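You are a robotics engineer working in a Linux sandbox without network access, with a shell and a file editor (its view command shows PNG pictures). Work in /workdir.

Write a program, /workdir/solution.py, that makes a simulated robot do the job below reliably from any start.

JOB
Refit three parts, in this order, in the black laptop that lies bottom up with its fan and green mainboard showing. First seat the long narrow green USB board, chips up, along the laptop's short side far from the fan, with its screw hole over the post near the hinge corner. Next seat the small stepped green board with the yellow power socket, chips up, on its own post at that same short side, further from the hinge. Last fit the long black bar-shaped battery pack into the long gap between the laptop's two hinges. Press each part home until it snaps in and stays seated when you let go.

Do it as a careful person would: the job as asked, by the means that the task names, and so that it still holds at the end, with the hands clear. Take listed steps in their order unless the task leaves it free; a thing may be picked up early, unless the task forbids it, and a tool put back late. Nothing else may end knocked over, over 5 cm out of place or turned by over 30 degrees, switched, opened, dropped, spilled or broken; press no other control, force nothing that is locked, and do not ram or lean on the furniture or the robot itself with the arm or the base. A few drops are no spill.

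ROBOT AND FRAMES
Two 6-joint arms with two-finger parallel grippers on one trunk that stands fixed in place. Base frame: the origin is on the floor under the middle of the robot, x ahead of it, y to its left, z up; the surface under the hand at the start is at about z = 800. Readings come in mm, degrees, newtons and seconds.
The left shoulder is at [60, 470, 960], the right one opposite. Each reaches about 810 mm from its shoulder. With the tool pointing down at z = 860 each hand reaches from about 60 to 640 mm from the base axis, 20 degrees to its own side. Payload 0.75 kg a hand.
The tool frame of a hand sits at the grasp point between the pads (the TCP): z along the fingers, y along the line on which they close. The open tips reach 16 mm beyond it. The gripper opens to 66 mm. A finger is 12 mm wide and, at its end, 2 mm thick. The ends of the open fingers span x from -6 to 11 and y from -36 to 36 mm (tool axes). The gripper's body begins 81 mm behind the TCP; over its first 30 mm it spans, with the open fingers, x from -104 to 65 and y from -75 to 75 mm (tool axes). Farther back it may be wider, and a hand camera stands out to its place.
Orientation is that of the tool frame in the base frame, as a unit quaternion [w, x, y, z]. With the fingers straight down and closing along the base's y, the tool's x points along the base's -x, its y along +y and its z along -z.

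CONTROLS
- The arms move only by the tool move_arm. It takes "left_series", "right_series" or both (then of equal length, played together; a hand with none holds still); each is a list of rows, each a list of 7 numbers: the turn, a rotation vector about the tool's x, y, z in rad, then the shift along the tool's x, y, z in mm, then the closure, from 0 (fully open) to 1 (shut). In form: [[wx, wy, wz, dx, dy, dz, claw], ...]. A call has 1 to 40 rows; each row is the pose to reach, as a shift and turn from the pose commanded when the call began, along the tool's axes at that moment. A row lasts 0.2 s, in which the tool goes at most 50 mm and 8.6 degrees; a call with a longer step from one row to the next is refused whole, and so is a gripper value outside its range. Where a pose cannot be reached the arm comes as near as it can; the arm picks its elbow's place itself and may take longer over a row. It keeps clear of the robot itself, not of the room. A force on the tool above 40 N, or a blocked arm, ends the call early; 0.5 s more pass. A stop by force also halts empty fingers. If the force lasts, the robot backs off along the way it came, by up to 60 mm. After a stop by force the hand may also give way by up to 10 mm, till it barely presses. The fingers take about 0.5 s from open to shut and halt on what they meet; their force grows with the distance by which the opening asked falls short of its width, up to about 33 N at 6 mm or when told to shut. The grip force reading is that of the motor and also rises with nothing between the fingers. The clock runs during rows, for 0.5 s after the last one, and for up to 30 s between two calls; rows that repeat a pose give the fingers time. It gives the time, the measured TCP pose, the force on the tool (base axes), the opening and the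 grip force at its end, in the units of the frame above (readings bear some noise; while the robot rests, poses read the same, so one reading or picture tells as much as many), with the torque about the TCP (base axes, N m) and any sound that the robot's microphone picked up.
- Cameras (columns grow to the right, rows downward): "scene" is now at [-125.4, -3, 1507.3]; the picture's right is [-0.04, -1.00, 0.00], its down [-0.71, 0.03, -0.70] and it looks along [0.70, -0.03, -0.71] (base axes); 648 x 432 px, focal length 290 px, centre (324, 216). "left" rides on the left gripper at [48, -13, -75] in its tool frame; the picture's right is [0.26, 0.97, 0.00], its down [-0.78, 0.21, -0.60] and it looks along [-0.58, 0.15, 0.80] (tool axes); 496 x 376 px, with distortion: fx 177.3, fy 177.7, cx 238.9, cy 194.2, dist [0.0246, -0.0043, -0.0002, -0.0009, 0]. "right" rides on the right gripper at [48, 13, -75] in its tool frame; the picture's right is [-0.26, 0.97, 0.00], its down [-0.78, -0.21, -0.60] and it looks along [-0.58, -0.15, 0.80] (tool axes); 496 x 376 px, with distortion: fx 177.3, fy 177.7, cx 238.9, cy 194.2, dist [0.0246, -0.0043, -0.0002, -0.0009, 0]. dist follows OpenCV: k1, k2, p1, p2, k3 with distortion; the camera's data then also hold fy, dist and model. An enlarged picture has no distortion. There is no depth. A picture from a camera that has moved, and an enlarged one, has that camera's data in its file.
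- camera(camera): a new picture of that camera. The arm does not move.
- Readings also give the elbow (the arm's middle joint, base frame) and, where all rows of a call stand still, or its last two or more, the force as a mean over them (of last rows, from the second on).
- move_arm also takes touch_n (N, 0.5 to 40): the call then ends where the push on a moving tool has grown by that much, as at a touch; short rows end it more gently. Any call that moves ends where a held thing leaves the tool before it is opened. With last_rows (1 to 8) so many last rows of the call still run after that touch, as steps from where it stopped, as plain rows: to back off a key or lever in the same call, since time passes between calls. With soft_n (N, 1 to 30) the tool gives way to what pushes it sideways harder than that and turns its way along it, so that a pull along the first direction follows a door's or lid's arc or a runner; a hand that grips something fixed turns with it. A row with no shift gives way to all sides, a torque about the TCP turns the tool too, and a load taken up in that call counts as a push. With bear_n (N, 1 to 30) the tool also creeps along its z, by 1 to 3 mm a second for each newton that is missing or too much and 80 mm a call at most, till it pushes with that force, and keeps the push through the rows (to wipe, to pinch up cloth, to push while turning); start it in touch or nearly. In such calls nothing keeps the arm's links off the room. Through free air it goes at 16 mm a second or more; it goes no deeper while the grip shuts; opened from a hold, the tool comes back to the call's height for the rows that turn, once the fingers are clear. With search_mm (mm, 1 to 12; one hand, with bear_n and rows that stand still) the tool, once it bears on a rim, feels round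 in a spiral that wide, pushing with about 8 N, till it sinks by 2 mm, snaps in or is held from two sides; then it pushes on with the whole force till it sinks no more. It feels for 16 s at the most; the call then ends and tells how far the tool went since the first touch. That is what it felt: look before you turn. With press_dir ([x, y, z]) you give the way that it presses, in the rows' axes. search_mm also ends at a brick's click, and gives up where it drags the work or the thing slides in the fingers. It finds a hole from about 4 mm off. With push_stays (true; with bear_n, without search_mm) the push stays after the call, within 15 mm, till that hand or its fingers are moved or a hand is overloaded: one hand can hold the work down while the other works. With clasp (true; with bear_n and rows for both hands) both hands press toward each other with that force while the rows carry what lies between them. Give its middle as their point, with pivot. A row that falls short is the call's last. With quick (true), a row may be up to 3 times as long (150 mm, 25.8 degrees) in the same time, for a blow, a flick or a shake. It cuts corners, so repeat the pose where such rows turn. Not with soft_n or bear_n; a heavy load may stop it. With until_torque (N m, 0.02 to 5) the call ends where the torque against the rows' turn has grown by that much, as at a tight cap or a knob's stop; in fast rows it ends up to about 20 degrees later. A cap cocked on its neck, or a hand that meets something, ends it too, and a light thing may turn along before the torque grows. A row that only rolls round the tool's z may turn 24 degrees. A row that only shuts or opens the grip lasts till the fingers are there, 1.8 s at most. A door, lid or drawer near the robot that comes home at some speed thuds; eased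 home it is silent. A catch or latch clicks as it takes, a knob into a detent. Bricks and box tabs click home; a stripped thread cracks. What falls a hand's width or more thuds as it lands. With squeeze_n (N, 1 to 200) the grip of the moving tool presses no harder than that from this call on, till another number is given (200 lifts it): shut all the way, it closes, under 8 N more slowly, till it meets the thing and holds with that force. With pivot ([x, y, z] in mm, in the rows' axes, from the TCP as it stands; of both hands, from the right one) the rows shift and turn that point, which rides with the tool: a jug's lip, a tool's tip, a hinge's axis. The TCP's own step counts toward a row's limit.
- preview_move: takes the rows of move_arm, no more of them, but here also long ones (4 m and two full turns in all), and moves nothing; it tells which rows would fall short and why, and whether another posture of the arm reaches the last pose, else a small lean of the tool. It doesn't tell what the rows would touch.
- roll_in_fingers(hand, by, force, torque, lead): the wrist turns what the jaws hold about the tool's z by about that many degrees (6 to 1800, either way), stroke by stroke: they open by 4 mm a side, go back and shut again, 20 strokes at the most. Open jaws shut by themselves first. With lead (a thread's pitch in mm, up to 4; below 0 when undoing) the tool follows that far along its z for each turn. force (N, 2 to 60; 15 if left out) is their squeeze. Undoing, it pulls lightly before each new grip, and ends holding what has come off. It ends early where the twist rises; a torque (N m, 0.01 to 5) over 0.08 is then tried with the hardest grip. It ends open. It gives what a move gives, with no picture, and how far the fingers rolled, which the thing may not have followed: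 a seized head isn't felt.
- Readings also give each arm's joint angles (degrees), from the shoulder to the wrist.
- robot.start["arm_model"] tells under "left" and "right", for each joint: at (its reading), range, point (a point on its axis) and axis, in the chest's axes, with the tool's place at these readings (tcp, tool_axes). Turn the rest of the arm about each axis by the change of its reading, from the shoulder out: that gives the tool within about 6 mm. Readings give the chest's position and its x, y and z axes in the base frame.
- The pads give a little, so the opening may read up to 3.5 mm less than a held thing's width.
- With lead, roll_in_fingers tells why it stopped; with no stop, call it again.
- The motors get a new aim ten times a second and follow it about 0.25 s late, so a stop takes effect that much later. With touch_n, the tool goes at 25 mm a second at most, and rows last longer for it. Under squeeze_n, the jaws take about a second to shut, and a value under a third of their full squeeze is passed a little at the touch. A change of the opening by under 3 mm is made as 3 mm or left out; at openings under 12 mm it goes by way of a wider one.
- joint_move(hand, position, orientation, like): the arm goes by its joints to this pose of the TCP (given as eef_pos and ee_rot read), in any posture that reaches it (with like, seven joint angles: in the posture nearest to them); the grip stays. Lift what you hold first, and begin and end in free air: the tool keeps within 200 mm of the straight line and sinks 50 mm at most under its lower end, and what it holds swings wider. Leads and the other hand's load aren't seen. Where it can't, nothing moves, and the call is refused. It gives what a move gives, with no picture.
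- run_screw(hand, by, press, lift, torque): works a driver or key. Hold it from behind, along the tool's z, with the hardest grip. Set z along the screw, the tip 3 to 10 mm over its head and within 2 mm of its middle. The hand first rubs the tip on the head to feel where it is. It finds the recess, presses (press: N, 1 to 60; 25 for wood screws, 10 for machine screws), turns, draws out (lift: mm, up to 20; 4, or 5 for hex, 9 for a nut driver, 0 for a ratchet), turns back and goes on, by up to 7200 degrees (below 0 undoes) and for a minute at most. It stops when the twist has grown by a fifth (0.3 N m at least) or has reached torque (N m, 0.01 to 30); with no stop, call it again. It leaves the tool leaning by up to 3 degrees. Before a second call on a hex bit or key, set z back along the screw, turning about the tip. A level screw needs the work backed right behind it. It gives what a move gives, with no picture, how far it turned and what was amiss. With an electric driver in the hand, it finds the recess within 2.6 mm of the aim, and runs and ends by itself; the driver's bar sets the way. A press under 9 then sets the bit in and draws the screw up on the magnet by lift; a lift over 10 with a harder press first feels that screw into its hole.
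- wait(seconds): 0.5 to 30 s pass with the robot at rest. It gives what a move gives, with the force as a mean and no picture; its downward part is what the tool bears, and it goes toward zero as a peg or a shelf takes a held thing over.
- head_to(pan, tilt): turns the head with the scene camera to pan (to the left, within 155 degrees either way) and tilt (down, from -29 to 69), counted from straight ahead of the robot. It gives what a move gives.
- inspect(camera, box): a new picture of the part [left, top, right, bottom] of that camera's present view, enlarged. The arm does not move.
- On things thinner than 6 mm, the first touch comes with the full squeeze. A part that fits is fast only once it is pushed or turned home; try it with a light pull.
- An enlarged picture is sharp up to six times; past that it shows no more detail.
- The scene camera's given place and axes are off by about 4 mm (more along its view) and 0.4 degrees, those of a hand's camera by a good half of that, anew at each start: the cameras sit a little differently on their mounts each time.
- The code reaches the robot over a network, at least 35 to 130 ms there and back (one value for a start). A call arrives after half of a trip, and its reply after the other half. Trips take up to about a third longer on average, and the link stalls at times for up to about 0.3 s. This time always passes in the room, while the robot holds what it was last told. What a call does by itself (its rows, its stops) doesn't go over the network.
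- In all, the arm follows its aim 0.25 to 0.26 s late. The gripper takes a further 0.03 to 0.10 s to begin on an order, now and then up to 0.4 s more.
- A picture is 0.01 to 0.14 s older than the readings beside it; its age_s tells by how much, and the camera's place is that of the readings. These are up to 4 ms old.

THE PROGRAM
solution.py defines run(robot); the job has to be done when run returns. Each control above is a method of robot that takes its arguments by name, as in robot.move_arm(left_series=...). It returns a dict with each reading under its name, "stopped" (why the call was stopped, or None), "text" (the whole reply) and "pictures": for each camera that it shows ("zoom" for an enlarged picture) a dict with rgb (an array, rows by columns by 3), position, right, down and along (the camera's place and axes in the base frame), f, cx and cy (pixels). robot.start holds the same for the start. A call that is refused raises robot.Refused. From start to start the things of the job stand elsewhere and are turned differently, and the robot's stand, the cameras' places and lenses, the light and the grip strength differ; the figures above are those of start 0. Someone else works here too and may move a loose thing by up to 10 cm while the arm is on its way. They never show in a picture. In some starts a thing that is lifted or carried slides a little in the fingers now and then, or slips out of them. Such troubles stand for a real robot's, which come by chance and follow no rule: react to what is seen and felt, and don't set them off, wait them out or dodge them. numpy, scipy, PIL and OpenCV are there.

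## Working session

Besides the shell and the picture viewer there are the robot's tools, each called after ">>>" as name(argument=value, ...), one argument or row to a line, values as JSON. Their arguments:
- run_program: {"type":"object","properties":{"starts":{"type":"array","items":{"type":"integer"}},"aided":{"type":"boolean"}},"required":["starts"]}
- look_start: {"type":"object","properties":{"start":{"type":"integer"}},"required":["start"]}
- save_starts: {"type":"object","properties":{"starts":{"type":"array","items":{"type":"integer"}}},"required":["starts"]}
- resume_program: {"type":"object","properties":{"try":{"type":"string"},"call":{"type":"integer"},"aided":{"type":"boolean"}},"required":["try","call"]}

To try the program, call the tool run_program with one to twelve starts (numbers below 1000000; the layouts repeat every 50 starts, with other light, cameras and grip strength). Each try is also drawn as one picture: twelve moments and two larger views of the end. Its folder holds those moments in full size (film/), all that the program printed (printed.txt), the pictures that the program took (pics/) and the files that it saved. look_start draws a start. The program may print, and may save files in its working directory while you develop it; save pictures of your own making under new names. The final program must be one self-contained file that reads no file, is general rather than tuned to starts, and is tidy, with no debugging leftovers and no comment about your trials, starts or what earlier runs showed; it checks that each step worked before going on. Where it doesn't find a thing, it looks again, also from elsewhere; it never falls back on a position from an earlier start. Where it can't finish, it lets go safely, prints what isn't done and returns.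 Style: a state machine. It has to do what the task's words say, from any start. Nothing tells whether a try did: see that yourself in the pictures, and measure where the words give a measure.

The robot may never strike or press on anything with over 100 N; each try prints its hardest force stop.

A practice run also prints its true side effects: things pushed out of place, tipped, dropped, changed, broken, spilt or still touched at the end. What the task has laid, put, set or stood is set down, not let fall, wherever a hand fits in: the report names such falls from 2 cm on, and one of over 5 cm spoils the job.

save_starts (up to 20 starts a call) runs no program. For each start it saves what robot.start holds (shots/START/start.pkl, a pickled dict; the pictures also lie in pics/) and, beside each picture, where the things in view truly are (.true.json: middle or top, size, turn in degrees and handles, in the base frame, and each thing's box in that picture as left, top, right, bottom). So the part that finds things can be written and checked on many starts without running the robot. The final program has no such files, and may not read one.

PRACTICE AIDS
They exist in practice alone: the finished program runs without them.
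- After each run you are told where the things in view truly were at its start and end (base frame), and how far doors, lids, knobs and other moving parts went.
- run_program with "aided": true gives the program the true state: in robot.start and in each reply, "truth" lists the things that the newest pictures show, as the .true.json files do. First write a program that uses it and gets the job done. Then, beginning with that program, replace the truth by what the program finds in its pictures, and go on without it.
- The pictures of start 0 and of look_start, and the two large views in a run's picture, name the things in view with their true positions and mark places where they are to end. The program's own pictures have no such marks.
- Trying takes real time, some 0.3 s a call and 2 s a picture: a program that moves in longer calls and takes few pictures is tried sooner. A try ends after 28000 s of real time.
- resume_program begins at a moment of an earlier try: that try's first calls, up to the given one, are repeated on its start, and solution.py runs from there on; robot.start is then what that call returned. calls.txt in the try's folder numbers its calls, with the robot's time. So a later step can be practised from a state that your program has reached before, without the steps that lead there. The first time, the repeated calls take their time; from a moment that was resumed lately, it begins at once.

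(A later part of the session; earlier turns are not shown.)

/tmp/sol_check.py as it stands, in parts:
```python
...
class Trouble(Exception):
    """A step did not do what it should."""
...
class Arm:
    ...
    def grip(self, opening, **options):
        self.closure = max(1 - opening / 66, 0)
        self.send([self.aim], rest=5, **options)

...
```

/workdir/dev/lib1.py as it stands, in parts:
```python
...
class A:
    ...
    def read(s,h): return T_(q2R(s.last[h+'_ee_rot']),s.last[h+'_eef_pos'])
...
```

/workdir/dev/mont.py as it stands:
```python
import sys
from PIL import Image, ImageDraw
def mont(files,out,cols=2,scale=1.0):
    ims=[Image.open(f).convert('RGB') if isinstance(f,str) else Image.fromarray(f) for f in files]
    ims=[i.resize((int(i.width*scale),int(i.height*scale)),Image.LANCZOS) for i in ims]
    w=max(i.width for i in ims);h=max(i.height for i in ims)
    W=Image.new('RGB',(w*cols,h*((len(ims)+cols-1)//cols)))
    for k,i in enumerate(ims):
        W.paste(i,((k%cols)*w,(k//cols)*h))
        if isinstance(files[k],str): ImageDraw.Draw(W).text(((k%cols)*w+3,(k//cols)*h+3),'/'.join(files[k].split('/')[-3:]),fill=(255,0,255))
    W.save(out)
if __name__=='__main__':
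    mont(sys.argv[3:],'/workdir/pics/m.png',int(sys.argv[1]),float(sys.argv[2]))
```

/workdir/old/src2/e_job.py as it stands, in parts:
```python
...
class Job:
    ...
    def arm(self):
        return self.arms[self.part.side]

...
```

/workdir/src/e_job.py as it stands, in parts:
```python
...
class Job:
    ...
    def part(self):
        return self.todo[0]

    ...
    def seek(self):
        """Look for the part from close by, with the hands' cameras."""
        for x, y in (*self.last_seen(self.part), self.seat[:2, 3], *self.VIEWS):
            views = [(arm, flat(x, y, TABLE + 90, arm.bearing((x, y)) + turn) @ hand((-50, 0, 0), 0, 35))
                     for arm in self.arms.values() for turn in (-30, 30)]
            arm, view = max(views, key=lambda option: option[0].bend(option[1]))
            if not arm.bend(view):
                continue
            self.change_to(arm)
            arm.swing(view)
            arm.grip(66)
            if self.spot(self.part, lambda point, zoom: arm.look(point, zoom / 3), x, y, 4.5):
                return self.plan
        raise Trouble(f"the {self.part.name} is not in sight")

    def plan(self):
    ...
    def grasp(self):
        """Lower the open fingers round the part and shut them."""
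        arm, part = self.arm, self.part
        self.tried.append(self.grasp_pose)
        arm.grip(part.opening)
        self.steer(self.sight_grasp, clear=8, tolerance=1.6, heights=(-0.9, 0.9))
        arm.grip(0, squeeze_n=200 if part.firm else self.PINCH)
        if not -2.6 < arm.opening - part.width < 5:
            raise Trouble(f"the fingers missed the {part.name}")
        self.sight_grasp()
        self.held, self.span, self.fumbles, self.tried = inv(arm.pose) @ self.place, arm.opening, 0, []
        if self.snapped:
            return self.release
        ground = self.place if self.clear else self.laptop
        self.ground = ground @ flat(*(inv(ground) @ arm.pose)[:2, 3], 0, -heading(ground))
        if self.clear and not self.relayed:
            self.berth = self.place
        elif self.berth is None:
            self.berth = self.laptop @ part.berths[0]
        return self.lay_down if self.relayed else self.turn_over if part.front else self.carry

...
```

>>> run_program(
  starts=[5,7,9,10],
)

```text
start 5: the program ran to its end; ended at 470 s after 366 calls; force stops 0; side effects: none; picture: runs/079_start5/film.png
truly, at the start (base frame, mm): opened laptop middle [461.0, 73.0, 814.0], turned -101.0 degrees; laptop battery pack middle [283.0, 150.0, 809.0], turned -90.0 degrees; usb board middle [410.0, -149.0, 803.0], turned -90.0 degrees; cooling fan middle [449.0, 189.0, 814.0], turned to -0.0 degrees (shut 0.0, open 360.0); laptop lid middle [469.0, 71.0, 803.0], turned to -0.0 degrees (shut 0.0, open 135.0); power jack board middle [529.0, -142.0, 803.0], turned -90.0 degrees; clock battery middle [543.0, 224.0, 819.0], turned -101.0 degrees; wireless card middle [612.0, -298.0, 801.0], turned -78.0 degrees
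truly, at the end (base frame, mm): opened laptop middle [461.0, 73.0, 814.0], turned -101.0 degrees; clock battery middle [543.0, 225.0, 819.0], turned -101.0 degrees; cooling fan middle [449.0, 189.0, 814.0], turned to -0.0 degrees (shut 0.0, open 360.0); wireless card middle [612.0, -298.0, 801.0], turned -78.0 degrees; power jack board middle [456.0, -82.0, 814.0], turned -100.0 degrees; usb board middle [379.0, -65.0, 815.0], turned -100.0 degrees; laptop battery pack middle [283.0, 150.0, 809.0], turned -90.0 degrees; grey aerial lead middle [448.0, -28.0, 811.0]; nylon spudger middle [557.0, 670.0, 802.0], turned -89.0 degrees; black aerial lead middle [443.0, -24.0, 811.0]; laptop lid middle [470.0, 72.0, 803.0], turned to -0.0 degrees (shut 0.0, open 135.0); red tester screwdriver middle [751.0, -388.0, 811.0], turned -123.0 degrees; dust brush middle [585.0, 675.0, 808.0], turned -86.0 degrees; bottom cover middle [794.0, 481.0, 843.0], turned -165.0 degrees; old laptop middle [781.0, 529.0, 823.0], turned -85.0 degrees; old laptop lid middle [780.0, 529.0, 804.0], turned to -0.0 degrees (shut 0.0, open 130.0)
truly, parts that move: cooling fan turns from 0 (shut) to 360 (open) degrees: -0 at the start, -0 to -0 on the way, -0 at the end; laptop lid turns from 0 (shut) to 135 (open) degrees: -0 at the start, -0 to -0 on the way, -0 at the end; old laptop lid turns from 0 (shut) to 130 (open) degrees: -0 at the start, -0 to -0 on the way, -0 at the end; right top drawer slides from 0 (shut) to 340 (open) mm: 0 at the start, 0 to 0 on the way, 0 at the end
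carry: dropped
the power socket board lies loose
carry: dropped
the power socket board lies loose
All three parts are seated.

start 7: the program ran to its end; ended at 292 s after 233 calls; force stops 0; side effects: none; picture: runs/079_start7/film.png
truly, at the start (base frame, mm): opened laptop middle [513.0, 98.0, 814.0], turned -93.0 degrees; laptop battery pack middle [333.0, 150.0, 809.0], turned -90.0 degrees; usb board middle [460.0, -149.0, 803.0], turned -90.0 degrees; cooling fan middle [486.0, 211.0, 814.0], turned to -0.0 degrees (shut 0.0, open 360.0); laptop lid middle [522.0, 97.0, 803.0], turned to -0.0 degrees (shut 0.0, open 135.0); clock battery middle [574.0, 259.0, 819.0], turned -93.0 degrees; power jack board middle [578.0, -142.0, 803.0], turned -90.0 degrees
truly, at the end (base frame, mm): opened laptop middle [513.0, 98.0, 814.0], turned -93.0 degrees; cooling fan middle [486.0, 211.0, 814.0], turned to -0.0 degrees (shut 0.0, open 360.0); clock battery middle [574.0, 259.0, 819.0], turned -93.0 degrees; laptop battery pack middle [333.0, 150.0, 809.0], turned -90.0 degrees; wireless card middle [662.0, -298.0, 801.0], turned -78.0 degrees; usb board middle [450.0, -50.0, 815.0], turned -93.0 degrees; power jack board middle [528.0, -57.0, 814.0], turned -93.0 degrees; laptop lid middle [522.0, 97.0, 803.0], turned to -0.0 degrees (shut 0.0, open 135.0); nylon spudger middle [607.0, 669.0, 802.0], turned -89.0 degrees; grey aerial lead middle [513.0, -4.0, 811.0]; black aerial lead middle [507.0, -1.0, 811.0]; dust brush middle [635.0, 675.0, 808.0], turned -86.0 degrees; red tester screwdriver middle [800.0, -388.0, 811.0], turned -123.0 degrees
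truly, parts that move: cooling fan turns from 0 (shut) to 360 (open) degrees: -0 at the start, -0 to -0 on the way, -0 at the end; laptop lid turns from 0 (shut) to 135 (open) degrees: -0 at the start, -0 to -0 on the way, -0 at the end; right top drawer slides from 0 (shut) to 340 (open) mm: 0 at the start, 0 to 0 on the way, 0 at the end
carry: dropped
the power socket board lies loose
carry: dropped
the power socket board lies loose
All three parts are seated.

start 9: the program ran to its end; ended at 1026 s after 898 calls; force stops 0; side effects: none; picture: runs/079_start9/film.png
truly, at the start (base frame, mm): opened laptop middle [569.0, 102.0, 814.0], turned -100.0 degrees; usb board middle [510.0, -149.0, 803.0], turned -90.0 degrees; laptop battery pack middle [383.0, 150.0, 809.0], turned -90.0 degrees; power jack board middle [628.0, -142.0, 803.0], turned -90.0 degrees; cooling fan middle [556.0, 217.0, 814.0], turned to -0.0 degrees (shut 0.0, open 360.0); laptop lid middle [577.0, 100.0, 803.0], turned to -0.0 degrees (shut 0.0, open 135.0)
truly, at the end (base frame, mm): opened laptop middle [569.0, 101.0, 814.0], turned -100.0 degrees; cooling fan middle [556.0, 216.0, 814.0], turned to 0.0 degrees (shut 0.0, open 360.0); laptop battery pack middle [383.0, 150.0, 809.0], turned -90.0 degrees; clock battery middle [648.0, 253.0, 819.0], turned -100.0 degrees; usb board middle [489.0, -39.0, 815.0], turned -100.0 degrees; wireless card middle [712.0, -298.0, 801.0], turned -78.0 degrees; power jack board middle [583.0, -61.0, 813.0], turned -135.0 degrees; laptop lid middle [577.0, 99.0, 803.0], turned to -0.0 degrees (shut 0.0, open 135.0); grey aerial lead middle [557.0, 0.0, 811.0]; black aerial lead middle [552.0, 4.0, 811.0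]; black aerial plug middle [569.0, 54.0, 811.0], turned -77.0 degrees; grey aerial plug middle [576.0, 50.0, 811.0], turned -70.0 degrees
truly, parts that move: cooling fan turns from 0 (shut) to 360 (open) degrees: -0 at the start, -0 to -0 on the way, 0 at the end; laptop lid turns from 0 (shut) to 135 (open) degrees: -0 at the start, -0 to -0 on the way, -0 at the end; right top drawer slides from 0 (shut) to 340 (open) mm: 0 at the start, 0 to 0 on the way, 0 at the end
carry: dropped
the power socket board lies loose
lay_down: the right arm was stopped: stopped in row 5 (right hand): the held thing left the tool; the commanded pose is now the measured one
the power socket board lies loose
grasp: the hand does not come down where it should
the power socket board lies loose
grasp: the hand does not come down where it should
the power socket board lies loose
grasp: the hand does not come down where it should
the power socket board lies loose
grasp: the hand does not come down where it should
the power socket board lies loose
grasp: the hand does not come down where it should
the power socket board lies loose
grasp: the hand does not come down where it should
the power socket board lies loose
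grasp: the hand does not come down where it should
the power socket board lies loose
grasp: the hand does not come down where it should
Not done: power socket board

start 10: the program ran to its end; ended at 2896 s after 1428 calls; force stops 0; side effects: jack board tipped; picture: runs/079_start10/film.png
truly, at the start (base frame, mm): opened laptop middle [520.0, 130.0, 814.0], turned -75.0 degrees; laptop battery pack middle [333.0, 200.0, 809.0], turned -90.0 degrees; cooling fan middle [459.0, 229.0, 814.0], turned to -0.0 degrees (shut 0.0, open 360.0); clock battery middle [528.0, 302.0, 819.0], turned -75.0 degrees; laptop lid middle [528.0, 132.0, 803.0], turned to -0.0 degrees (shut 0.0, open 135.0); usb board middle [460.0, -99.0, 803.0], turned -90.0 degrees; power jack board middle [579.0, -92.0, 803.0], turned -90.0 degrees
truly, at the end (base frame, mm): opened laptop middle [520.0, 130.0, 814.0], turned -75.0 degrees; clock battery middle [528.0, 302.0, 819.0], turned -75.0 degrees; cooling fan middle [459.0, 229.0, 814.0], turned to 0.0 degrees (shut 0.0, open 360.0); laptop battery pack middle [333.0, 200.0, 809.0], turned -90.0 degrees; wireless card middle [662.0, -248.0, 801.0], turned -78.0 degrees; laptop lid middle [528.0, 132.0, 803.0], turned to -0.0 degrees (shut 0.0, open 135.0); usb board middle [506.0, -30.0, 815.0], turned -75.0 degrees; black aerial plug middle [539.0, 87.0, 811.0], turned -51.0 degrees; grey aerial plug middle [548.0, 86.0, 811.0], turned -44.0 degrees; red tester screwdriver middle [801.0, -338.0, 811.0], turned -123.0 degrees; black aerial lead middle [545.0, 34.0, 811.0]; grey aerial lead middle [551.0, 33.0, 811.0]; nylon spudger middle [607.0, 720.0, 802.0], turned -89.0 degrees
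truly, parts that move: cooling fan turns from 0 (shut) to 360 (open) degrees: -0 at the start, -0 to -0 on the way, 0 at the end; laptop lid turns from 0 (shut) to 135 (open) degrees: -0 at the start, -0 to -0 on the way, -0 at the end; right top drawer slides from 0 (shut) to 340 (open) mm: 0 at the start, 0 to 0 on the way, 0 at the end; middle top drawer slides from 0 (shut) to 340 (open) mm: 0 at the start, 0 to 0 on the way, 0 at the end
carry: dropped
seek: the power socket board is not in sight
seek: the power socket board is not in sight
seek: the power socket board is not in sight
seek: the power socket board is not in sight
seek: the power socket board is not in sight
seek: the power socket board is not in sight
seek: the power socket board is not in sight
seek: the power socket board is not in sight
seek: the power socket board is not in sight
seek: the power socket board is not in sight
seek: the power socket board is not in sight
seek: the power socket board is not in sight
seek: the power socket board is not in sight
seek: the power socket board is not in sight
seek: the power socket board is not in sight
seek: the power socket board is not in sight
seek: the power socket board is not in sight
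seek: the power socket board is not in sight
seek: the power socket board is not in sight
Not done: power socket board
```

```bash
cd /workdir; ./lr 079 9 DROP | cut -c1-90 | head -32; ./lr 079 10 DROP | head -3; ls runs/079_start10/pics | sed -n '38,50p' | tr '\n' ' '; ls runs/079_start9/v*.jpg | wc -l
```

```text
DROP 0.94 [8 1 -12]
>>> carry: dropped
spot jack 40 [609.93, -68.97, 812 0 0 -46.1])) 0.83
plan right lean 41 True [50, 63]
43 s 0.78 0.89*4 [16 -0.5 -0.4] [0.4 -0.4 -35.8] 
grasp_pose [32 -32 86] bend 51
(22) 65 g 0.82 [0.1 -1 1.1] [0.3 -0.6 -0.1] 18.4
== lay_down 192.6 jack
>>> lay_down: the right arm was stopped: stopped in row 5 (right hand): the held thing lef
spot jack 69 [609.58, -73.71, 812 0 0 -46.45])) 0.82
plan right lean 41 True [49, 64]
72 s 0.79 0.89*4 [17.4 -3.1 -0.4] [-0.1 0.6 -35.6] 
grasp_pose [32 -32 86] bend 53
(30) 102 g 0.85 [-0.1 0.8 5.3] [0.3 0.6 0.1] 29.3
>>> grasp: the hand does not come down where it should
spot jack 106 [606.61, -74.16, 812 0 0 -46.3])) 0.82
plan right lean 41 True [48, 65]
109 s 0.79 0.78 [17.5 -3.2 -0.2] [-0 0.4 -35.6] 
grasp_pose [32 -32 86] bend 52
(30) 139 g 0.84 [-0.7 -1.2 6] [-0.3 -0.3 -0] 30.2
>>> grasp: the hand does not come down where it should
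spot jack 143 [603.73, -74.17, 812 0 0 -46.23])) 0.82
plan right lean 41 True [46, 66]
146 s 0.80 0.90*4 [17.5 -3 -0.4] [0.1 0.2 -35.7] 
grasp_pose [32 -32 86] bend 52
(30) 176 g 0.84 [-0.5 1 5.1] [-0 -0.1 -0.3] 31.2
>>> grasp: the hand does not come down where it should
spot jack 180 [610.21, -73.36, 812 0 0 -46.3])) 0.80
plan right lean 41 True [49, 63]
183 s 0.80 0.89*4 [17.6 -3 -0.4] [0 0.4 -35.6] 
grasp_pose [32 -32 86] bend 53
(30) 213 g 0.84 [-0.3 0.9 5.2] [-0.2 0.3 0.4] 29.3
DROP 0.69 [18 -10 11]
>>> carry: dropped
>>> seek: the jack is not in sight
037_zoom.png 039_zoom.json 039_zoom.png 043_zoom.json 043_zoom.png 045_zoom.json 045_zoom.png 047_zoom.json 047_zoom.png 052_zoom.json 052_zoom.png 053_zoom.json 053_zoom.png 338
```

View /workdir/runs/079_start10/film.png

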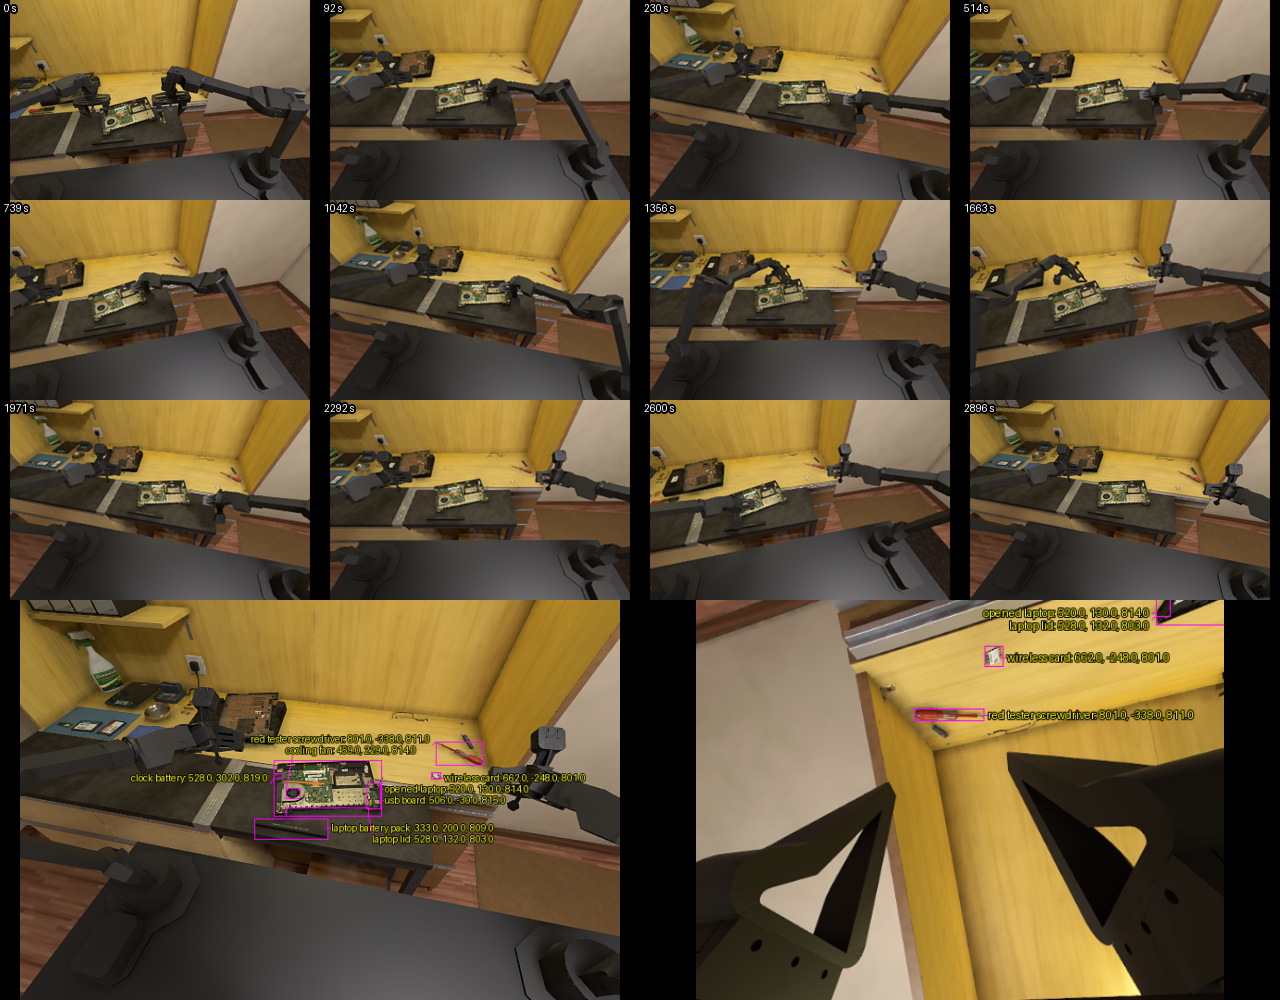

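```bash
cd /workdir && r=runs/079_start10; ./lg 079 10 DROP | grep -n "spot jack\|== seek" | head -8; r2=runs/078_start2; ./lg 078 2 DROP | grep "spot jack\|== seek" | head -5; ./lg 078 5 "DROP 0.71" | grep "spot jack\|== seek" | head -5; ls $r/v0[4-6]*.jpg | sed 's/.*\///' | tr '\n' ' '
```

```text
24:spot jack 46 None 0.42*50
43:spot jack 53 None 0.36*50
62:spot jack 60 None 0.33*50
63:== seek 120.3 jack
82:spot jack 67 None 0.33*50
101:spot jack 74 None 0.22*50
120:spot jack 81 None 0.36*50
139:spot jack 88 None 0.25*50
spot jack 25 None 0.42*50
spot jack 32 None 0.44*50
spot jack 39 None 0.29*50
== seek 67.6 jack
spot jack 46 None 0.43*50
spot jack 110 None 0.30*50
spot jack 117 None 0.47*50
spot jack 124 None 0.27*50
== seek 532.5 jack
spot jack 131 None 0.25*50
v041.jpg v042.jpg v043.jpg v044.jpg v045.jpg v046.jpg v048.jpg v049.jpg v050.jpg v051.jpg v052.jpg v053.jpg v055.jpg v056.jpg v057.jpg v058.jpg v059.jpg v060.jpg v062.jpg v063.jpg v064.jpg v065.jpg v066.jpg v067.jpg v069.jpg 
```

```bash
cd /workdir && python3 dev/mont.py 3 0.66 runs/079_start10/v041.jpg runs/078_start2/v020.jpg runs/078_start5/v105.jpg runs/079_start10/v062.jpg runs/078_start2/v041.jpg runs/078_start5/v126.jpg
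```

```text
(no output)
```

View /workdir/pics/m.png

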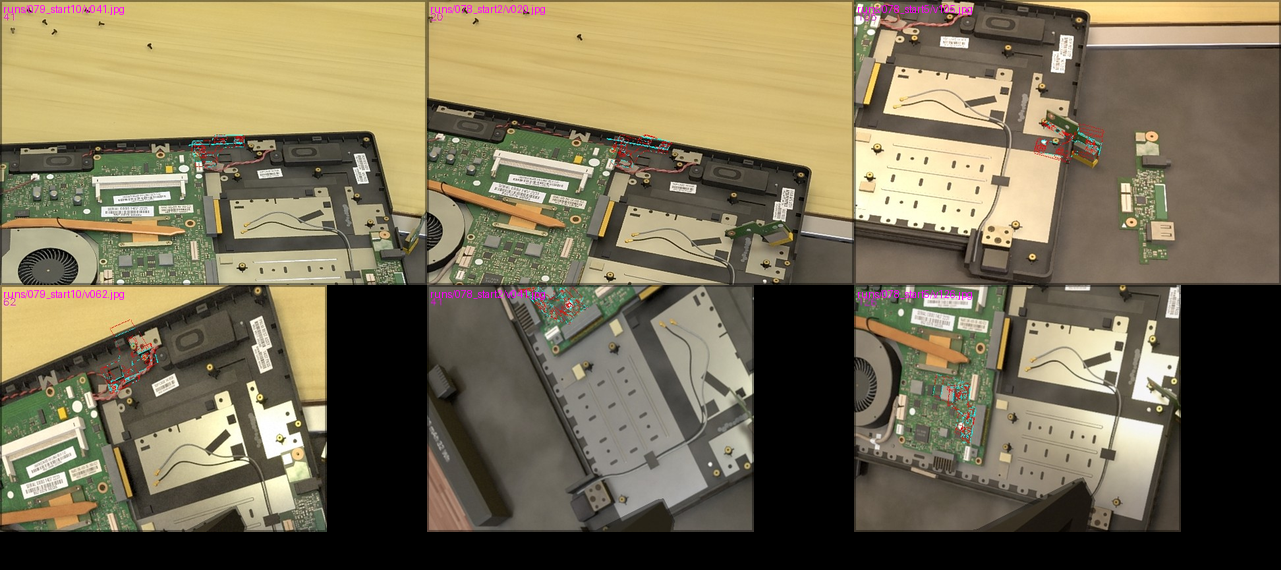

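```bash
cd /workdir && python3 - <<'E'
p='src/e_job.py'; s=open(p).read()
def rep(old,new):
    global s
    assert s.count(old)==1,(s.count(old),old); s=s.replace(old,new)
rep('''        self.tried.append(self.grasp_pose)
        arm.grip(part.opening)
''','''        arm.grip(part.opening - 5 * (len(self.tried) % 2))     # a finger that came down on something may now pass it
        self.tried.append(self.grasp_pose)
''')
rep('''        raise Trouble(f"the {self.part.name} is not in sight")
''','''        self.setbacks += 6
        raise Trouble(f"the {self.part.name} is not in sight")
''')
open(p,'w').write(s)
E
awk 'length>120{print FILENAME": "FNR}' src/[a-e]_*.py; ./mk src/x_debug.py
```

```text
(no output)
```

>>> run_program(
  starts=[9,21,30,33,111,217],
)

```text
start 9: the program ran to its end; ended at 399 s after 294 calls; force stops 0; side effects: none; picture: runs/080_start9/film.png
truly, at the start (base frame, mm): opened laptop middle [569.0, 102.0, 814.0], turned -100.0 degrees; usb board middle [510.0, -149.0, 803.0], turned -90.0 degrees; laptop battery pack middle [383.0, 150.0, 809.0], turned -90.0 degrees; power jack board middle [628.0, -142.0, 803.0], turned -90.0 degrees; cooling fan middle [556.0, 217.0, 814.0], turned to -0.0 degrees (shut 0.0, open 360.0); laptop lid middle [577.0, 100.0, 803.0], turned to -0.0 degrees (shut 0.0, open 135.0)
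truly, at the end (base frame, mm): opened laptop middle [569.0, 102.0, 814.0], turned -100.0 degrees; cooling fan middle [555.0, 217.0, 814.0], turned to 0.0 degrees (shut 0.0, open 360.0); clock battery middle [648.0, 255.0, 819.0], turned -100.0 degrees; laptop battery pack middle [470.0, 119.0, 816.0], turned -100.0 degrees; usb board middle [489.0, -38.0, 815.0], turned -102.0 degrees; power jack board middle [566.0, -54.0, 814.0], turned -100.0 degrees; wireless card middle [712.0, -298.0, 801.0], turned -78.0 degrees; laptop lid middle [577.0, 100.0, 803.0], turned to -0.0 degrees (shut 0.0, open 135.0)
truly, parts that move: cooling fan turns from 0 (shut) to 360 (open) degrees: -0 at the start, -0 to -0 on the way, 0 at the end; laptop lid turns from 0 (shut) to 135 (open) degrees: -0 at the start, -0 to -0 on the way, -0 at the end; right top drawer slides from 0 (shut) to 340 (open) mm: 0 at the start, 0 to 0 on the way, 0 at the end
carry: the right arm was stopped: stopped in row 7 (right hand): the held thing left the tool; the commanded pose is now the measured one
carry: the right arm was stopped: stopped in row 9 (right hand): the held thing left the tool; the commanded pose is now the measured one
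the USB board lies loose
carry: the right arm was stopped: stopped in row 8 (right hand): the held thing left the tool; the commanded pose is now the measured one
All three parts are seated.

start 21: the program ran to its end; ended at 224 s after 187 calls; force stops 0; side effects: none; picture: runs/080_start21/film.png
truly, at the start (base frame, mm): opened laptop middle [523.0, 155.0, 814.0], turned -93.0 degrees; usb board middle [460.0, -99.0, 803.0], turned -90.0 degrees; laptop battery pack middle [333.0, 200.0, 809.0], turned -90.0 degrees; grey aerial lead middle [522.0, 54.0, 811.0]; power jack board middle [579.0, -92.0, 803.0], turned -90.0 degrees; cooling fan middle [496.0, 268.0, 814.0], turned to -0.0 degrees (shut 0.0, open 360.0); laptop lid middle [531.0, 155.0, 803.0], turned to -0.0 degrees (shut 0.0, open 135.0); clock battery middle [584.0, 316.0, 819.0], turned -93.0 degrees; wireless card middle [662.0, -248.0, 801.0], turned -78.0 degrees
truly, at the end (base frame, mm): opened laptop middle [522.0, 155.0, 814.0], turned -93.0 degrees; cooling fan middle [496.0, 269.0, 814.0], turned to 0.0 degrees (shut 0.0, open 360.0); clock battery middle [584.0, 316.0, 819.0], turned -93.0 degrees; laptop battery pack middle [422.0, 161.0, 816.0], turned -93.0 degrees; wireless card middle [662.0, -248.0, 801.0], turned -78.0 degrees; laptop lid middle [531.0, 155.0, 803.0], turned to -0.0 degrees (shut 0.0, open 135.0); usb board middle [458.0, 8.0, 815.0], turned -93.0 degrees; power jack board middle [537.0, 1.0, 814.0], turned -92.0 degrees; red tester screwdriver middle [801.0, -338.0, 811.0], turned -123.0 degrees
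truly, parts that move: cooling fan turns from 0 (shut) to 360 (open) degrees: -0 at the start, -0 to -0 on the way, 0 at the end; laptop lid turns from 0 (shut) to 135 (open) degrees: -0 at the start, -0 to -0 on the way, -0 at the end; right top drawer slides from 0 (shut) to 340 (open) mm: 0 at the start, 0 to 0 on the way, 0 at the end
All three parts are seated.

start 30: the program ran to its end; ended at 269 s after 217 calls; force stops 0; side effects: none; picture: runs/080_start30/film.png
truly, at the start (base frame, mm): opened laptop middle [528.0, 172.0, 814.0], turned -82.0 degrees; laptop battery pack middle [333.0, 200.0, 809.0], turned -90.0 degrees; cooling fan middle [480.0, 278.0, 814.0], turned to -0.0 degrees (shut 0.0, open 360.0); laptop lid middle [536.0, 173.0, 803.0], turned to -0.0 degrees (shut 0.0, open 135.0); usb board middle [460.0, -99.0, 803.0], turned -90.0 degrees; black aerial lead middle [541.0, 74.0, 811.0]; grey aerial lead middle [547.0, 72.0, 811.0]; clock battery middle [558.0, 341.0, 819.0], turned -82.0 degrees; power jack board middle [578.0, -92.0, 803.0], turned -90.0 degrees
truly, at the end (base frame, mm): opened laptop middle [528.0, 172.0, 814.0], turned -82.0 degrees; cooling fan middle [480.0, 278.0, 814.0], turned to 0.0 degrees (shut 0.0, open 360.0); clock battery middle [557.0, 341.0, 819.0], turned -82.0 degrees; laptop battery pack middle [428.0, 159.0, 816.0], turned -82.0 degrees; laptop lid middle [536.0, 173.0, 803.0], turned to -0.0 degrees (shut 0.0, open 135.0); wireless card middle [662.0, -248.0, 801.0], turned -78.0 degrees; black aerial lead middle [541.0, 74.0, 811.0]; grey aerial lead middle [546.0, 72.0, 811.0]; usb board middle [493.0, 15.0, 815.0], turned -82.0 degrees; red tester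 screwdriver middle [800.0, -338.0, 811.0], turned -123.0 degrees; power jack board middle [571.0, 23.0, 814.0], turned -82.0 degrees
truly, parts that move: cooling fan turns from 0 (shut) to 360 (open) degrees: -0 at the start, -0 to -0 on the way, 0 at the end; laptop lid turns from 0 (shut) to 135 (open) degrees: -0 at the start, -0 to -0 on the way, -0 at the end; right top drawer slides from 0 (shut) to 340 (open) mm: 0 at the start, 0 to 0 on the way, 0 at the end
carry: the right arm was stopped: stopped in row 7 (right hand): the held thing left the tool; the commanded pose is now the measured one
All three parts are seated.

start 33: the program ran to its end; ended at 212 s after 181 calls; force stops 0; side effects: none; picture: runs/080_start33/film.png
truly, at the start (base frame, mm): opened laptop middle [474.0, 159.0, 814.0], turned -106.0 degrees; laptop battery pack middle [283.0, 200.0, 809.0], turned -90.0 degrees; black aerial lead middle [446.0, 64.0, 811.0]; grey aerial lead middle [451.0, 60.0, 811.0]; laptop lid middle [482.0, 157.0, 803.0], turned to -0.0 degrees (shut 0.0, open 135.0); cooling fan middle [474.0, 275.0, 814.0], turned to -0.0 degrees (shut 0.0, open 360.0); usb board middle [410.0, -99.0, 803.0], turned -90.0 degrees; clock battery middle [570.0, 302.0, 819.0], turned -106.0 degrees; power jack board middle [528.0, -92.0, 803.0], turned -90.0 degrees
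truly, at the end (base frame, mm): opened laptop middle [474.0, 159.0, 814.0], turned -106.0 degrees; cooling fan middle [474.0, 275.0, 814.0], turned to 0.0 degrees (shut 0.0, open 360.0); clock battery middle [570.0, 302.0, 819.0], turned -106.0 degrees; laptop battery pack middle [378.0, 187.0, 816.0], turned -106.0 degrees; wireless card middle [612.0, -248.0, 801.0], turned -78.0 degrees; laptop lid middle [482.0, 157.0, 803.0], turned to -0.0 degrees (shut 0.0, open 135.0); red tester screwdriver middle [750.0, -338.0, 811.0], turned -123.0 degrees; black aerial lead middle [446.0, 64.0, 811.0]; grey aerial lead middle [451.0, 60.0, 811.0]; power jack board middle [453.0, 5.0, 814.0], turned -109.0 degrees; usb board middle [379.0, 29.0, 815.0], turned -106.0 degrees; nylon spudger middle [557.0, 719.0, 802.0], turned -89.0 degrees
truly, parts that move: laptop lid turns from 0 (shut) to 135 (open) degrees: -0 at the start, -0 to -0 on the way, -0 at the end; cooling fan turns from 0 (shut) to 360 (open) degrees: -0 at the start, -0 to -0 on the way, 0 at the end; right top drawer slides from 0 (shut) to 340 (open) mm: 0 at the start, 0 to 0 on the way, 0 at the end
All three parts are seated.

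start 111: the program ran to its end; ended at 230 s after 191 calls; force stops 0; side effects: none; picture: runs/080_start111/film.png
truly, at the start (base frame, mm): opened laptop middle [606.0, 41.0, 814.0], turned -70.0 degrees; laptop battery pack middle [383.0, 100.0, 809.0], turned -90.0 degrees; usb board middle [510.0, -199.0, 803.0], turned -90.0 degrees; cooling fan middle [537.0, 135.0, 814.0], turned to -0.0 degrees (shut 0.0, open 360.0); power jack board middle [629.0, -192.0, 803.0], turned -90.0 degrees; black aerial lead middle [639.0, -52.0, 811.0]; grey aerial lead middle [646.0, -52.0, 811.0]; laptop lid middle [614.0, 44.0, 803.0], turned to -0.0 degrees (shut 0.0, open 135.0); clock battery middle [599.0, 213.0, 819.0], turned -70.0 degrees
truly, at the end (base frame, mm): opened laptop middle [606.0, 41.0, 814.0], turned -70.0 degrees; clock battery middle [599.0, 213.0, 819.0], turned -70.0 degrees; usb board middle [605.0, -120.0, 815.0], turned -70.0 degrees; cooling fan middle [537.0, 135.0, 814.0], turned to 0.0 degrees (shut 0.0, open 360.0); wireless card middle [712.0, -348.0, 801.0], turned -78.0 degrees; power jack board middle [680.0, -95.0, 814.0], turned -70.0 degrees; laptop battery pack middle [511.0, 7.0, 816.0], turned -70.0 degrees; nylon spudger middle [657.0, 620.0, 802.0], turned -89.0 degrees; black aerial lead middle [639.0, -52.0, 811.0]; grey aerial lead middle [645.0, -52.0, 811.0]; dust brush middle [685.0, 625.0, 808.0], turned -86.0 degrees
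truly, parts that move: cooling fan turns from 0 (shut) to 360 (open) degrees: -0 at the start, -0 to -0 on the way, 0 at the end; laptop lid turns from 0 (shut) to 135 (open) degrees: -0 at the start, -0 to -0 on the way, -0 at the end; right top drawer slides from 0 (shut) to 340 (open) mm: 0 at the start, 0 to 0 on the way, 0 at the end
All three parts are seated.

start 217: the program ran to its end; ended at 285 s after 232 calls; force stops 0; side effects: none; picture: runs/080_start217/film.png
truly, at the start (base frame, mm): opened laptop middle [491.0, 111.0, 814.0], turned -98.0 degrees; laptop battery pack middle [283.0, 150.0, 809.0], turned -90.0 degrees; usb board middle [410.0, -149.0, 803.0], turned -90.0 degrees; cooling fan middle [475.0, 226.0, 814.0], turned to -0.0 degrees (shut 0.0, open 360.0); power jack board middle [529.0, -142.0, 803.0], turned -90.0 degrees; laptop lid middle [499.0, 110.0, 803.0], turned to -0.0 degrees (shut 0.0, open 135.0); clock battery middle [566.0, 266.0, 819.0], turned -98.0 degrees; wireless card middle [612.0, -298.0, 801.0], turned -78.0 degrees
truly, at the end (base frame, mm): opened laptop middle [491.0, 111.0, 814.0], turned -98.0 degrees; cooling fan middle [475.0, 226.0, 814.0], turned to -0.0 degrees (shut 0.0, open 360.0); clock battery middle [566.0, 265.0, 819.0], turned -98.0 degrees; wireless card middle [612.0, -298.0, 801.0], turned -78.0 degrees; laptop battery pack middle [392.0, 126.0, 816.0], turned -99.0 degrees; power jack board middle [492.0, -45.0, 814.0], turned -97.0 degrees; usb board middle [414.0, -31.0, 815.0], turned -97.0 degrees; laptop lid middle [499.0, 110.0, 803.0], turned to -0.0 degrees (shut 0.0, open 135.0); red tester screwdriver middle [751.0, -388.0, 811.0], turned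 -123.0 degrees; nylon spudger middle [557.0, 670.0, 802.0], turned -89.0 degrees; dust brush middle [585.0, 675.0, 808.0], turned -86.0 degrees; bottom cover middle [794.0, 481.0, 843.0], turned -165.0 degrees; old laptop middle [781.0, 529.0, 823.0], turned -85.0 degrees; old laptop lid middle [780.0, 529.0, 804.0], turned to -0.0 degrees (shut 0.0, open 130.0)
truly, parts that move: cooling fan turns from 0 (shut) to 360 (open) degrees: -0 at the start, -0 to -0 on the way, -0 at the end; laptop lid turns from 0 (shut) to 135 (open) degrees: -0 at the start, -0 to -0 on the way, -0 at the end; old laptop lid turns from 0 (shut) to 130 (open) degrees: -0 at the start, -0 to -0 on the way, -0 at the end; right top drawer slides from 0 (shut) to 340 (open) mm: 0 at the start, 0 to 0 on the way, 0 at the end
the power socket board lies loose
All three parts are seated.
```

```bash
cd /workdir && ls && ls old | tail -20 && wc -l src/*.py && cat mk && awk 'length>120{print FILENAME": "FNR}' src/[a-e]_*.py
```

```text
dev
lg
lq
lr
mk
old
pics
pp
runs
shots
sm
solution.py
src
ss
start0
tab.py
solution_059.py
solution_066.py
src1
src10
src2
src3
src4
src5
src6
src7
src8
src9
   69 src/a_head.py
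   99 src/b_shapes.py
  195 src/c_vision.py
  244 src/d_arm.py
  681 src/e_job.py
   67 src/exp1.py
   22 src/exp2.py
   60 src/exp3.py
   24 src/exp4.py
   20 src/exp5.py
   32 src/exp6.py
   18 src/exp7.py
    8 src/x_cant.py
   69 src/x_debug.py
   16 src/x_drop.py
   28 src/x_edge.py
   24 src/x_flip.py
    4 src/x_jack.py
   12 src/x_off.py
   17 src/x_press.py
   21 src/x_r0.py
    5 src/x_r30.py
    5 src/x_r33.py
   20 src/x_rdrop.py
   14 src/x_resume.py
    1 src/x_w.py
   13 src/x_wall.py
 1788 total
#!/bin/bash
cd /workdir; cat src/{a_head,b_shapes,c_vision,d_arm,e_job}.py "$@" > solution.py; cp solution.py /tmp/sol_check.py; (cd /tmp; python3 -c "import sol_check")
```

```bash
cd /workdir && cp -r src old/src11 && cat src/a_head.py src/b_shapes.py
```

```text
"""Refits the USB board, the power socket board and the battery pack in the opened laptop.

The head camera finds the things. The hand cameras then measure part and laptop in one picture, by fitting drawings of
their edges, so that the arms' own errors drop out. A part counts as done when it was heard to snap in and is seen in
its seat with the hand off it. Lengths are in mm; a frame is a 4 x 4 matrix.
"""
import re
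from collections import namedtuple
from itertools import product

import cv2
import numpy as np
from scipy.spatial.transform import Rotation

TABLE = 800.0
inv = np.linalg.inv


class Trouble(Exception):
    """A step did not do what it should."""


# ---------------------------------------------------------------- frames

def rot(vector):
    return Rotation.from_rotvec(vector).as_matrix()


def rotvec(frame):
    return Rotation.from_matrix(frame[:3, :3]).as_rotvec()


def pose(position=(0, 0, 0), turn=np.eye(3)):
    frame = np.eye(4)
    frame[:3, :3], frame[:3, 3] = turn, position
    return frame


def flat(x, y, z, yaw=0.0):
    return pose((x, y, z), rot((0, 0, np.radians(yaw))))


def up(height):
    return pose((0, 0, height))


def tilt(about_x, about_y):
    return pose(turn=rot(np.radians((about_x, 0, 0))) @ rot(np.radians((0, about_y, 0))))


def apply(frame, points):
    return np.asarray(points, float) @ frame[:3, :3].T + frame[:3, 3]


def heading(frame):
    return np.degrees(np.arctan2(frame[1, 0], frame[0, 0]))


def angle(frame):
    return np.degrees(np.linalg.norm(rotvec(frame)))


def blend(start, end, share):
    turn = start[:3, :3] @ rot(share * rotvec(inv(start) @ end))
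    return pose(start[:3, 3] + share * (end[:3, 3] - start[:3, 3]), turn)


def corners(x0, x1, y0, y1, z0, z1):
    return np.array([(x, y, z) for x in (x0, x1) for y in (y0, y1) for z in (z0, z1)], float)


# ---------------------------------------------------------------- drawings
# A shape is (kind, tone against its surroundings, height, numbers). Paths run anticlockwise round what has that tone.
# Laptop: origin under its middle, x away from the hinges, y toward the fan. The parts' axes are those of the laptop
# once they are seated; the origin lies under a board's screw hole and under the middle of the battery's bar.
# A board's back is drawn as it lies after half a turn about its x axis.

TABS = (109.4, 92.4, 76.4, 58.5, 40.5, 25.5, 11.5, -5.5, -22.4, -42.4, -60.4, -78.4, -96.4, -111.4)
LAPTOP_SHAPES = [
    # metal plates with their holes, slots and tape
    ("path", "light", 10.1, -87.2, -146, -87.2, -164.4, -15.1, -164.4, -15.1, -131),
    ("path", "light", 10.1, -15.15, -125, -15.2, -30),
    ("path", "light", 10.1, 44.8, -109, 44.8, -38.2, 0.6, -38.2, 0.65, -118),
    ("path", "light", 10.1, 18, -122.35, 44.8, -122.35),
    ("path", "light", 10.2, 46, -142.8, 55.85, -142.3, 55.85, -136.1, -0.3, -136.15, -0.3, -164.35, 10.9, -164.35,
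     10.9, -156.35, 19.7, -156.35, 19.7, -164.35, 33.85, -164.35, 33.85, -146),
    ("path", "light", 10.2, 46, -121.35, 55.85, -121.3, 55.85, -110.15, 46, -110.1),
    *[("disc", "dark", 10.3, x, y, 1.5)
      for x, y in ((25.8, -159.25), (5.8, -159.25), (50.75, -139.2), (50.75, -114.25))],
    *[("box", "dark", 10.05, x - 3.3, x + 3.3, y - 1.2, y + 1.2)
      for x in (-35.25, -53.7, -72.2) for y in (-56.4, -75.35, -94.35, -113.3)],
    *[("disc", "dark", 10.2, x, y, 1.25) for x in (-35.2, -72.2) for y in (-65.9, -103.8)],
    ("box", "dark", 10.1, -83.2, -80.4, 40.65, 52.35),
    ("box", "dark", 10.6, 31.65, 38.2, -121.3, -115.1),
    ("box", "dark", 11.2, -48.15, -40.2, -133.25, -121.35),
    ("path", "dark", 10.2, 16.8, -97.8, 24.25, -114.45, 30, -111.9, 22.1, -94.25),
    # the row of tabs along the battery gap
    *[("disc", "dark", 10.4, -88.25, y, 1.45) for y in TABS],
    *[("path", "light", 10.5, -90.8, y + 2.5, -90.8, y - 2.5) for y in TABS],
    *[("path", "light", 10.05, -85.3, a - 5, -85.3, b + 5) for a, b in zip(TABS, TABS[1:])],
    # stickers, hinge plate, posts
    ("loop", "light", 9.7, 96.4, -150.3, 79.8, -151.15, 79.6, -146.9, 59.35, -147.95, 59.85, -157.5, 73.9, -156.8,
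     74.1, -161.05, 96.9, -159.85),
    ("loop", "light", 9.8, 79.8, -64.65, 69.85, -65.5, 71.65, -85.75, 81.55, -84.9),
    ("box", "light", 17.15, -99.6, -84.5, -141.85, -123.4),
    ("disc", "light", 11.3, -6.25, -151.25, 1.3),
    *[("disc", "light", z, x, y, 1.95) for x, y, z in (
        (-78.15, -142.35, 12.5), (-101.15, -156.35, 12.5), (-4.75, -159.25, 12.5), (9.8, -149.75, 14.4),
        (16.8, -164.75, 10.25), (40.75, -143.85, 14.4), (70.75, -115.2, 16.9))],
    # mainboard and fan
    *[("disc", "light", 13.7, *disc) for disc in (
        (-44.85, 55.05, 2.85), (-47.8, 3.55, 2.85), (81.4, -2.35, 4.45), (34.45, 80.55, 2.85), (-70.8, 62, 3.1),
        (-22.4, 68.05, 3.05), (16.15, -3.4, 4.3), (-72.75, -18.4, 2.85))],
    *[("box", "light", 15.35, *box) for box in (
        (-66.45, -58.3, 61.7, 66.2), (-71.6, -62.95, -10.05, -5.95), (-25.4, -5.2, -6.9, -2))],
    ("loop", "light", 13.8, 39.2, 68.5, 27.2, 68.85, 25.9, 25.65, 37.7, 25.15),
    ("loop", "light", 13.8, 51.1, 58.45, 41.5, 57.8, 44.85, 10.65, 54.35, 11.3),
    ("box", "light", 13.7, 28.35, 37.85, -7, 21.25),
    ("disc", "dark", 18.8, -33.5, 110.95, 23.55),
]
USB_SHAPES = [
    ("disc", "light", 1.0, 0, 0, 3.45), ("disc", "dark", 1.0, 0, 0, 1.1),
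    ("disc", "light", 1.0, 73.5, -16.85, 4.25), ("disc", "dark", 1.0, 73.5, -16.85, 1.05),
    ("box", "light", 1.75, 68.5, 75.65, -11.85, -5.65),
    ("path", "light", 1.1, 57, -20.95, 66.15, -20.9, 69, -13.8, 66.15, -11.75, 66.1, -5.7, 55.7, -5.75),
    ("loop", "light", 1.0, -0.8, 4.95, -4.15, 6.6, -4.2, 3.3),
    ("box", "light", 2.75, 7.35, 21.15, 0, 6.05), ("box", "light", 2.75, 23, 30.45, 0, 6.05),
    ("path", "light", 1.0, 10, -23.7, 32.4, -23.65, 32.4, -17),
    ("path", "light", 1.0, 31.6, -17, 31.6, -22.8, 10, -22.85),
    ("box", "light", 5.5, -16, -1.85, -26.65, -12.15),
    ("box", "light", 1.8, -25.8, -22.6, -15.1, -12.9), ("box", "light", 1.8, -22.7, -21.35, -18.5, -16.25),
    ("box", "light", 1.55, -18.7, -16.45, -8.5, -6.65),
    ("path", "green", 0.8, 57, -22.1, 78.3, -22, 78.3, -4.55, 37.25, -4.65, 37.15, 8.25, -5.6, 8.1, -5.6, -3.85,
     -32, -3.95, -32.05, -10.15, -28.1, -10.25, -28.05, -22.2, -18, -22.2),
    ("path", "green", 0.8, 0, -24.1, 44, -24.1),
]
JACK_SHAPES = [
    ("disc", "light", 5.35, 0, 0, 2.85), ("disc", "dark", 5.35, 0, 0, 1.1),
    ("disc", "light", 5.3, -31.5, -8.5, 1.95), ("disc", "light", 5.3, -36, -8.5, 1.95),
    ("disc", "light", 5.4, -13.1, -2.5, 1.45),
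    ("box", "light", 6.05, -34, -28.5, -16.15, -11.45), ("box", "dark", 6.4, -33.15, -29.35, -15.3, -12.25),
    ("box", "light", 6.25, -3.05, 1.1, -6.45, -2.85),
    ("box", "brown", 6.8, -19.2, -10.6, -0.2, 2.75),
    ("box", "warm", 5.8, -38.05, -20.9, -24.1, -19.4),
    ("path", "green", 5.15, -19.8, -18.85, -18, -11.45, -13, -7, 4.05, -7, 4.05, 3.75, -21.1, 3.7, -22.05, -3.35,
     -39.05, -3.4, -38.95, -18.7),
]
JACK_BACK_SHAPES = [
    ("disc", "light", 2.45, 0, 0, 2.85), ("disc", "dark", 2.45, 0, 0, 1.1), ("disc", "light", 2.4, -13.1, 2.5, 1.45),
    ("box", "warm", 6.6, -38.05, -20.9, 19.4, 24.1),
    ("path", "brown", 6.3, -37, 18.5, -37, 10.5, -22, 10.5, -22, 18.5),
    ("path", "green", 2.3, -38.95, 18.7, -39.05, 3.4, -22.05, 3.35, -21.1, -3.7, 4.05, -3.75, 4.05, 7, -13, 7,
     -18, 11.45, -19.8, 18.85),
]
BATTERY_SHAPES = [
    # the outlines of the words on the label
    ("disc", "light", 18.1, -0.95, 17.25, 1.75),
    *[("path", "light", 18.1, *path) for path in (
        (1.65, 54.35, -2.7, 56.1), (-2.65, 50.2, -2.65, 30.8), (0.75, 31, 0.7, 46.5), (-2.2, 30.75, 0.2, 30.6),
        (1.7, 26.75, -2.7, 26.7, -2.75, 23.7), (-2.6, 12.2, 0.2, 12.2), (-2.7, 10.2, -2.7, 7.2),
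        (1.6, -2.8, -2.65, -4.7), (-2.6, -5.7, 1.65, -7.5),
        (-2.7, -9, -2.65, -21.75, -1.55, -22.55, 1, -22.55, 1.8, -21.5, 1.75, -10), (0.7, -24.35, -2.6, -24.3),
        (-2.6, -36.55, 0.2, -36.55), (-2.65, -39, -2.7, -45.2), (1.85, -45, 1.85, -39), (1.65, -46.65, -2.6, -48.05),
        (-2.6, -55.8, 0.2, -55.8))],
    # the slots of the plug
    *[("path", "dark", 10.8, 20.3, y - 0.5, 24.7, y - 0.5) for y in np.linspace(3.9, 22.05, 8)],
    *[("path", "dark", 10.8, 24.7, y + 0.5, 20.3, y + 0.5) for y in np.linspace(3.9, 22.05, 8)],
]
```

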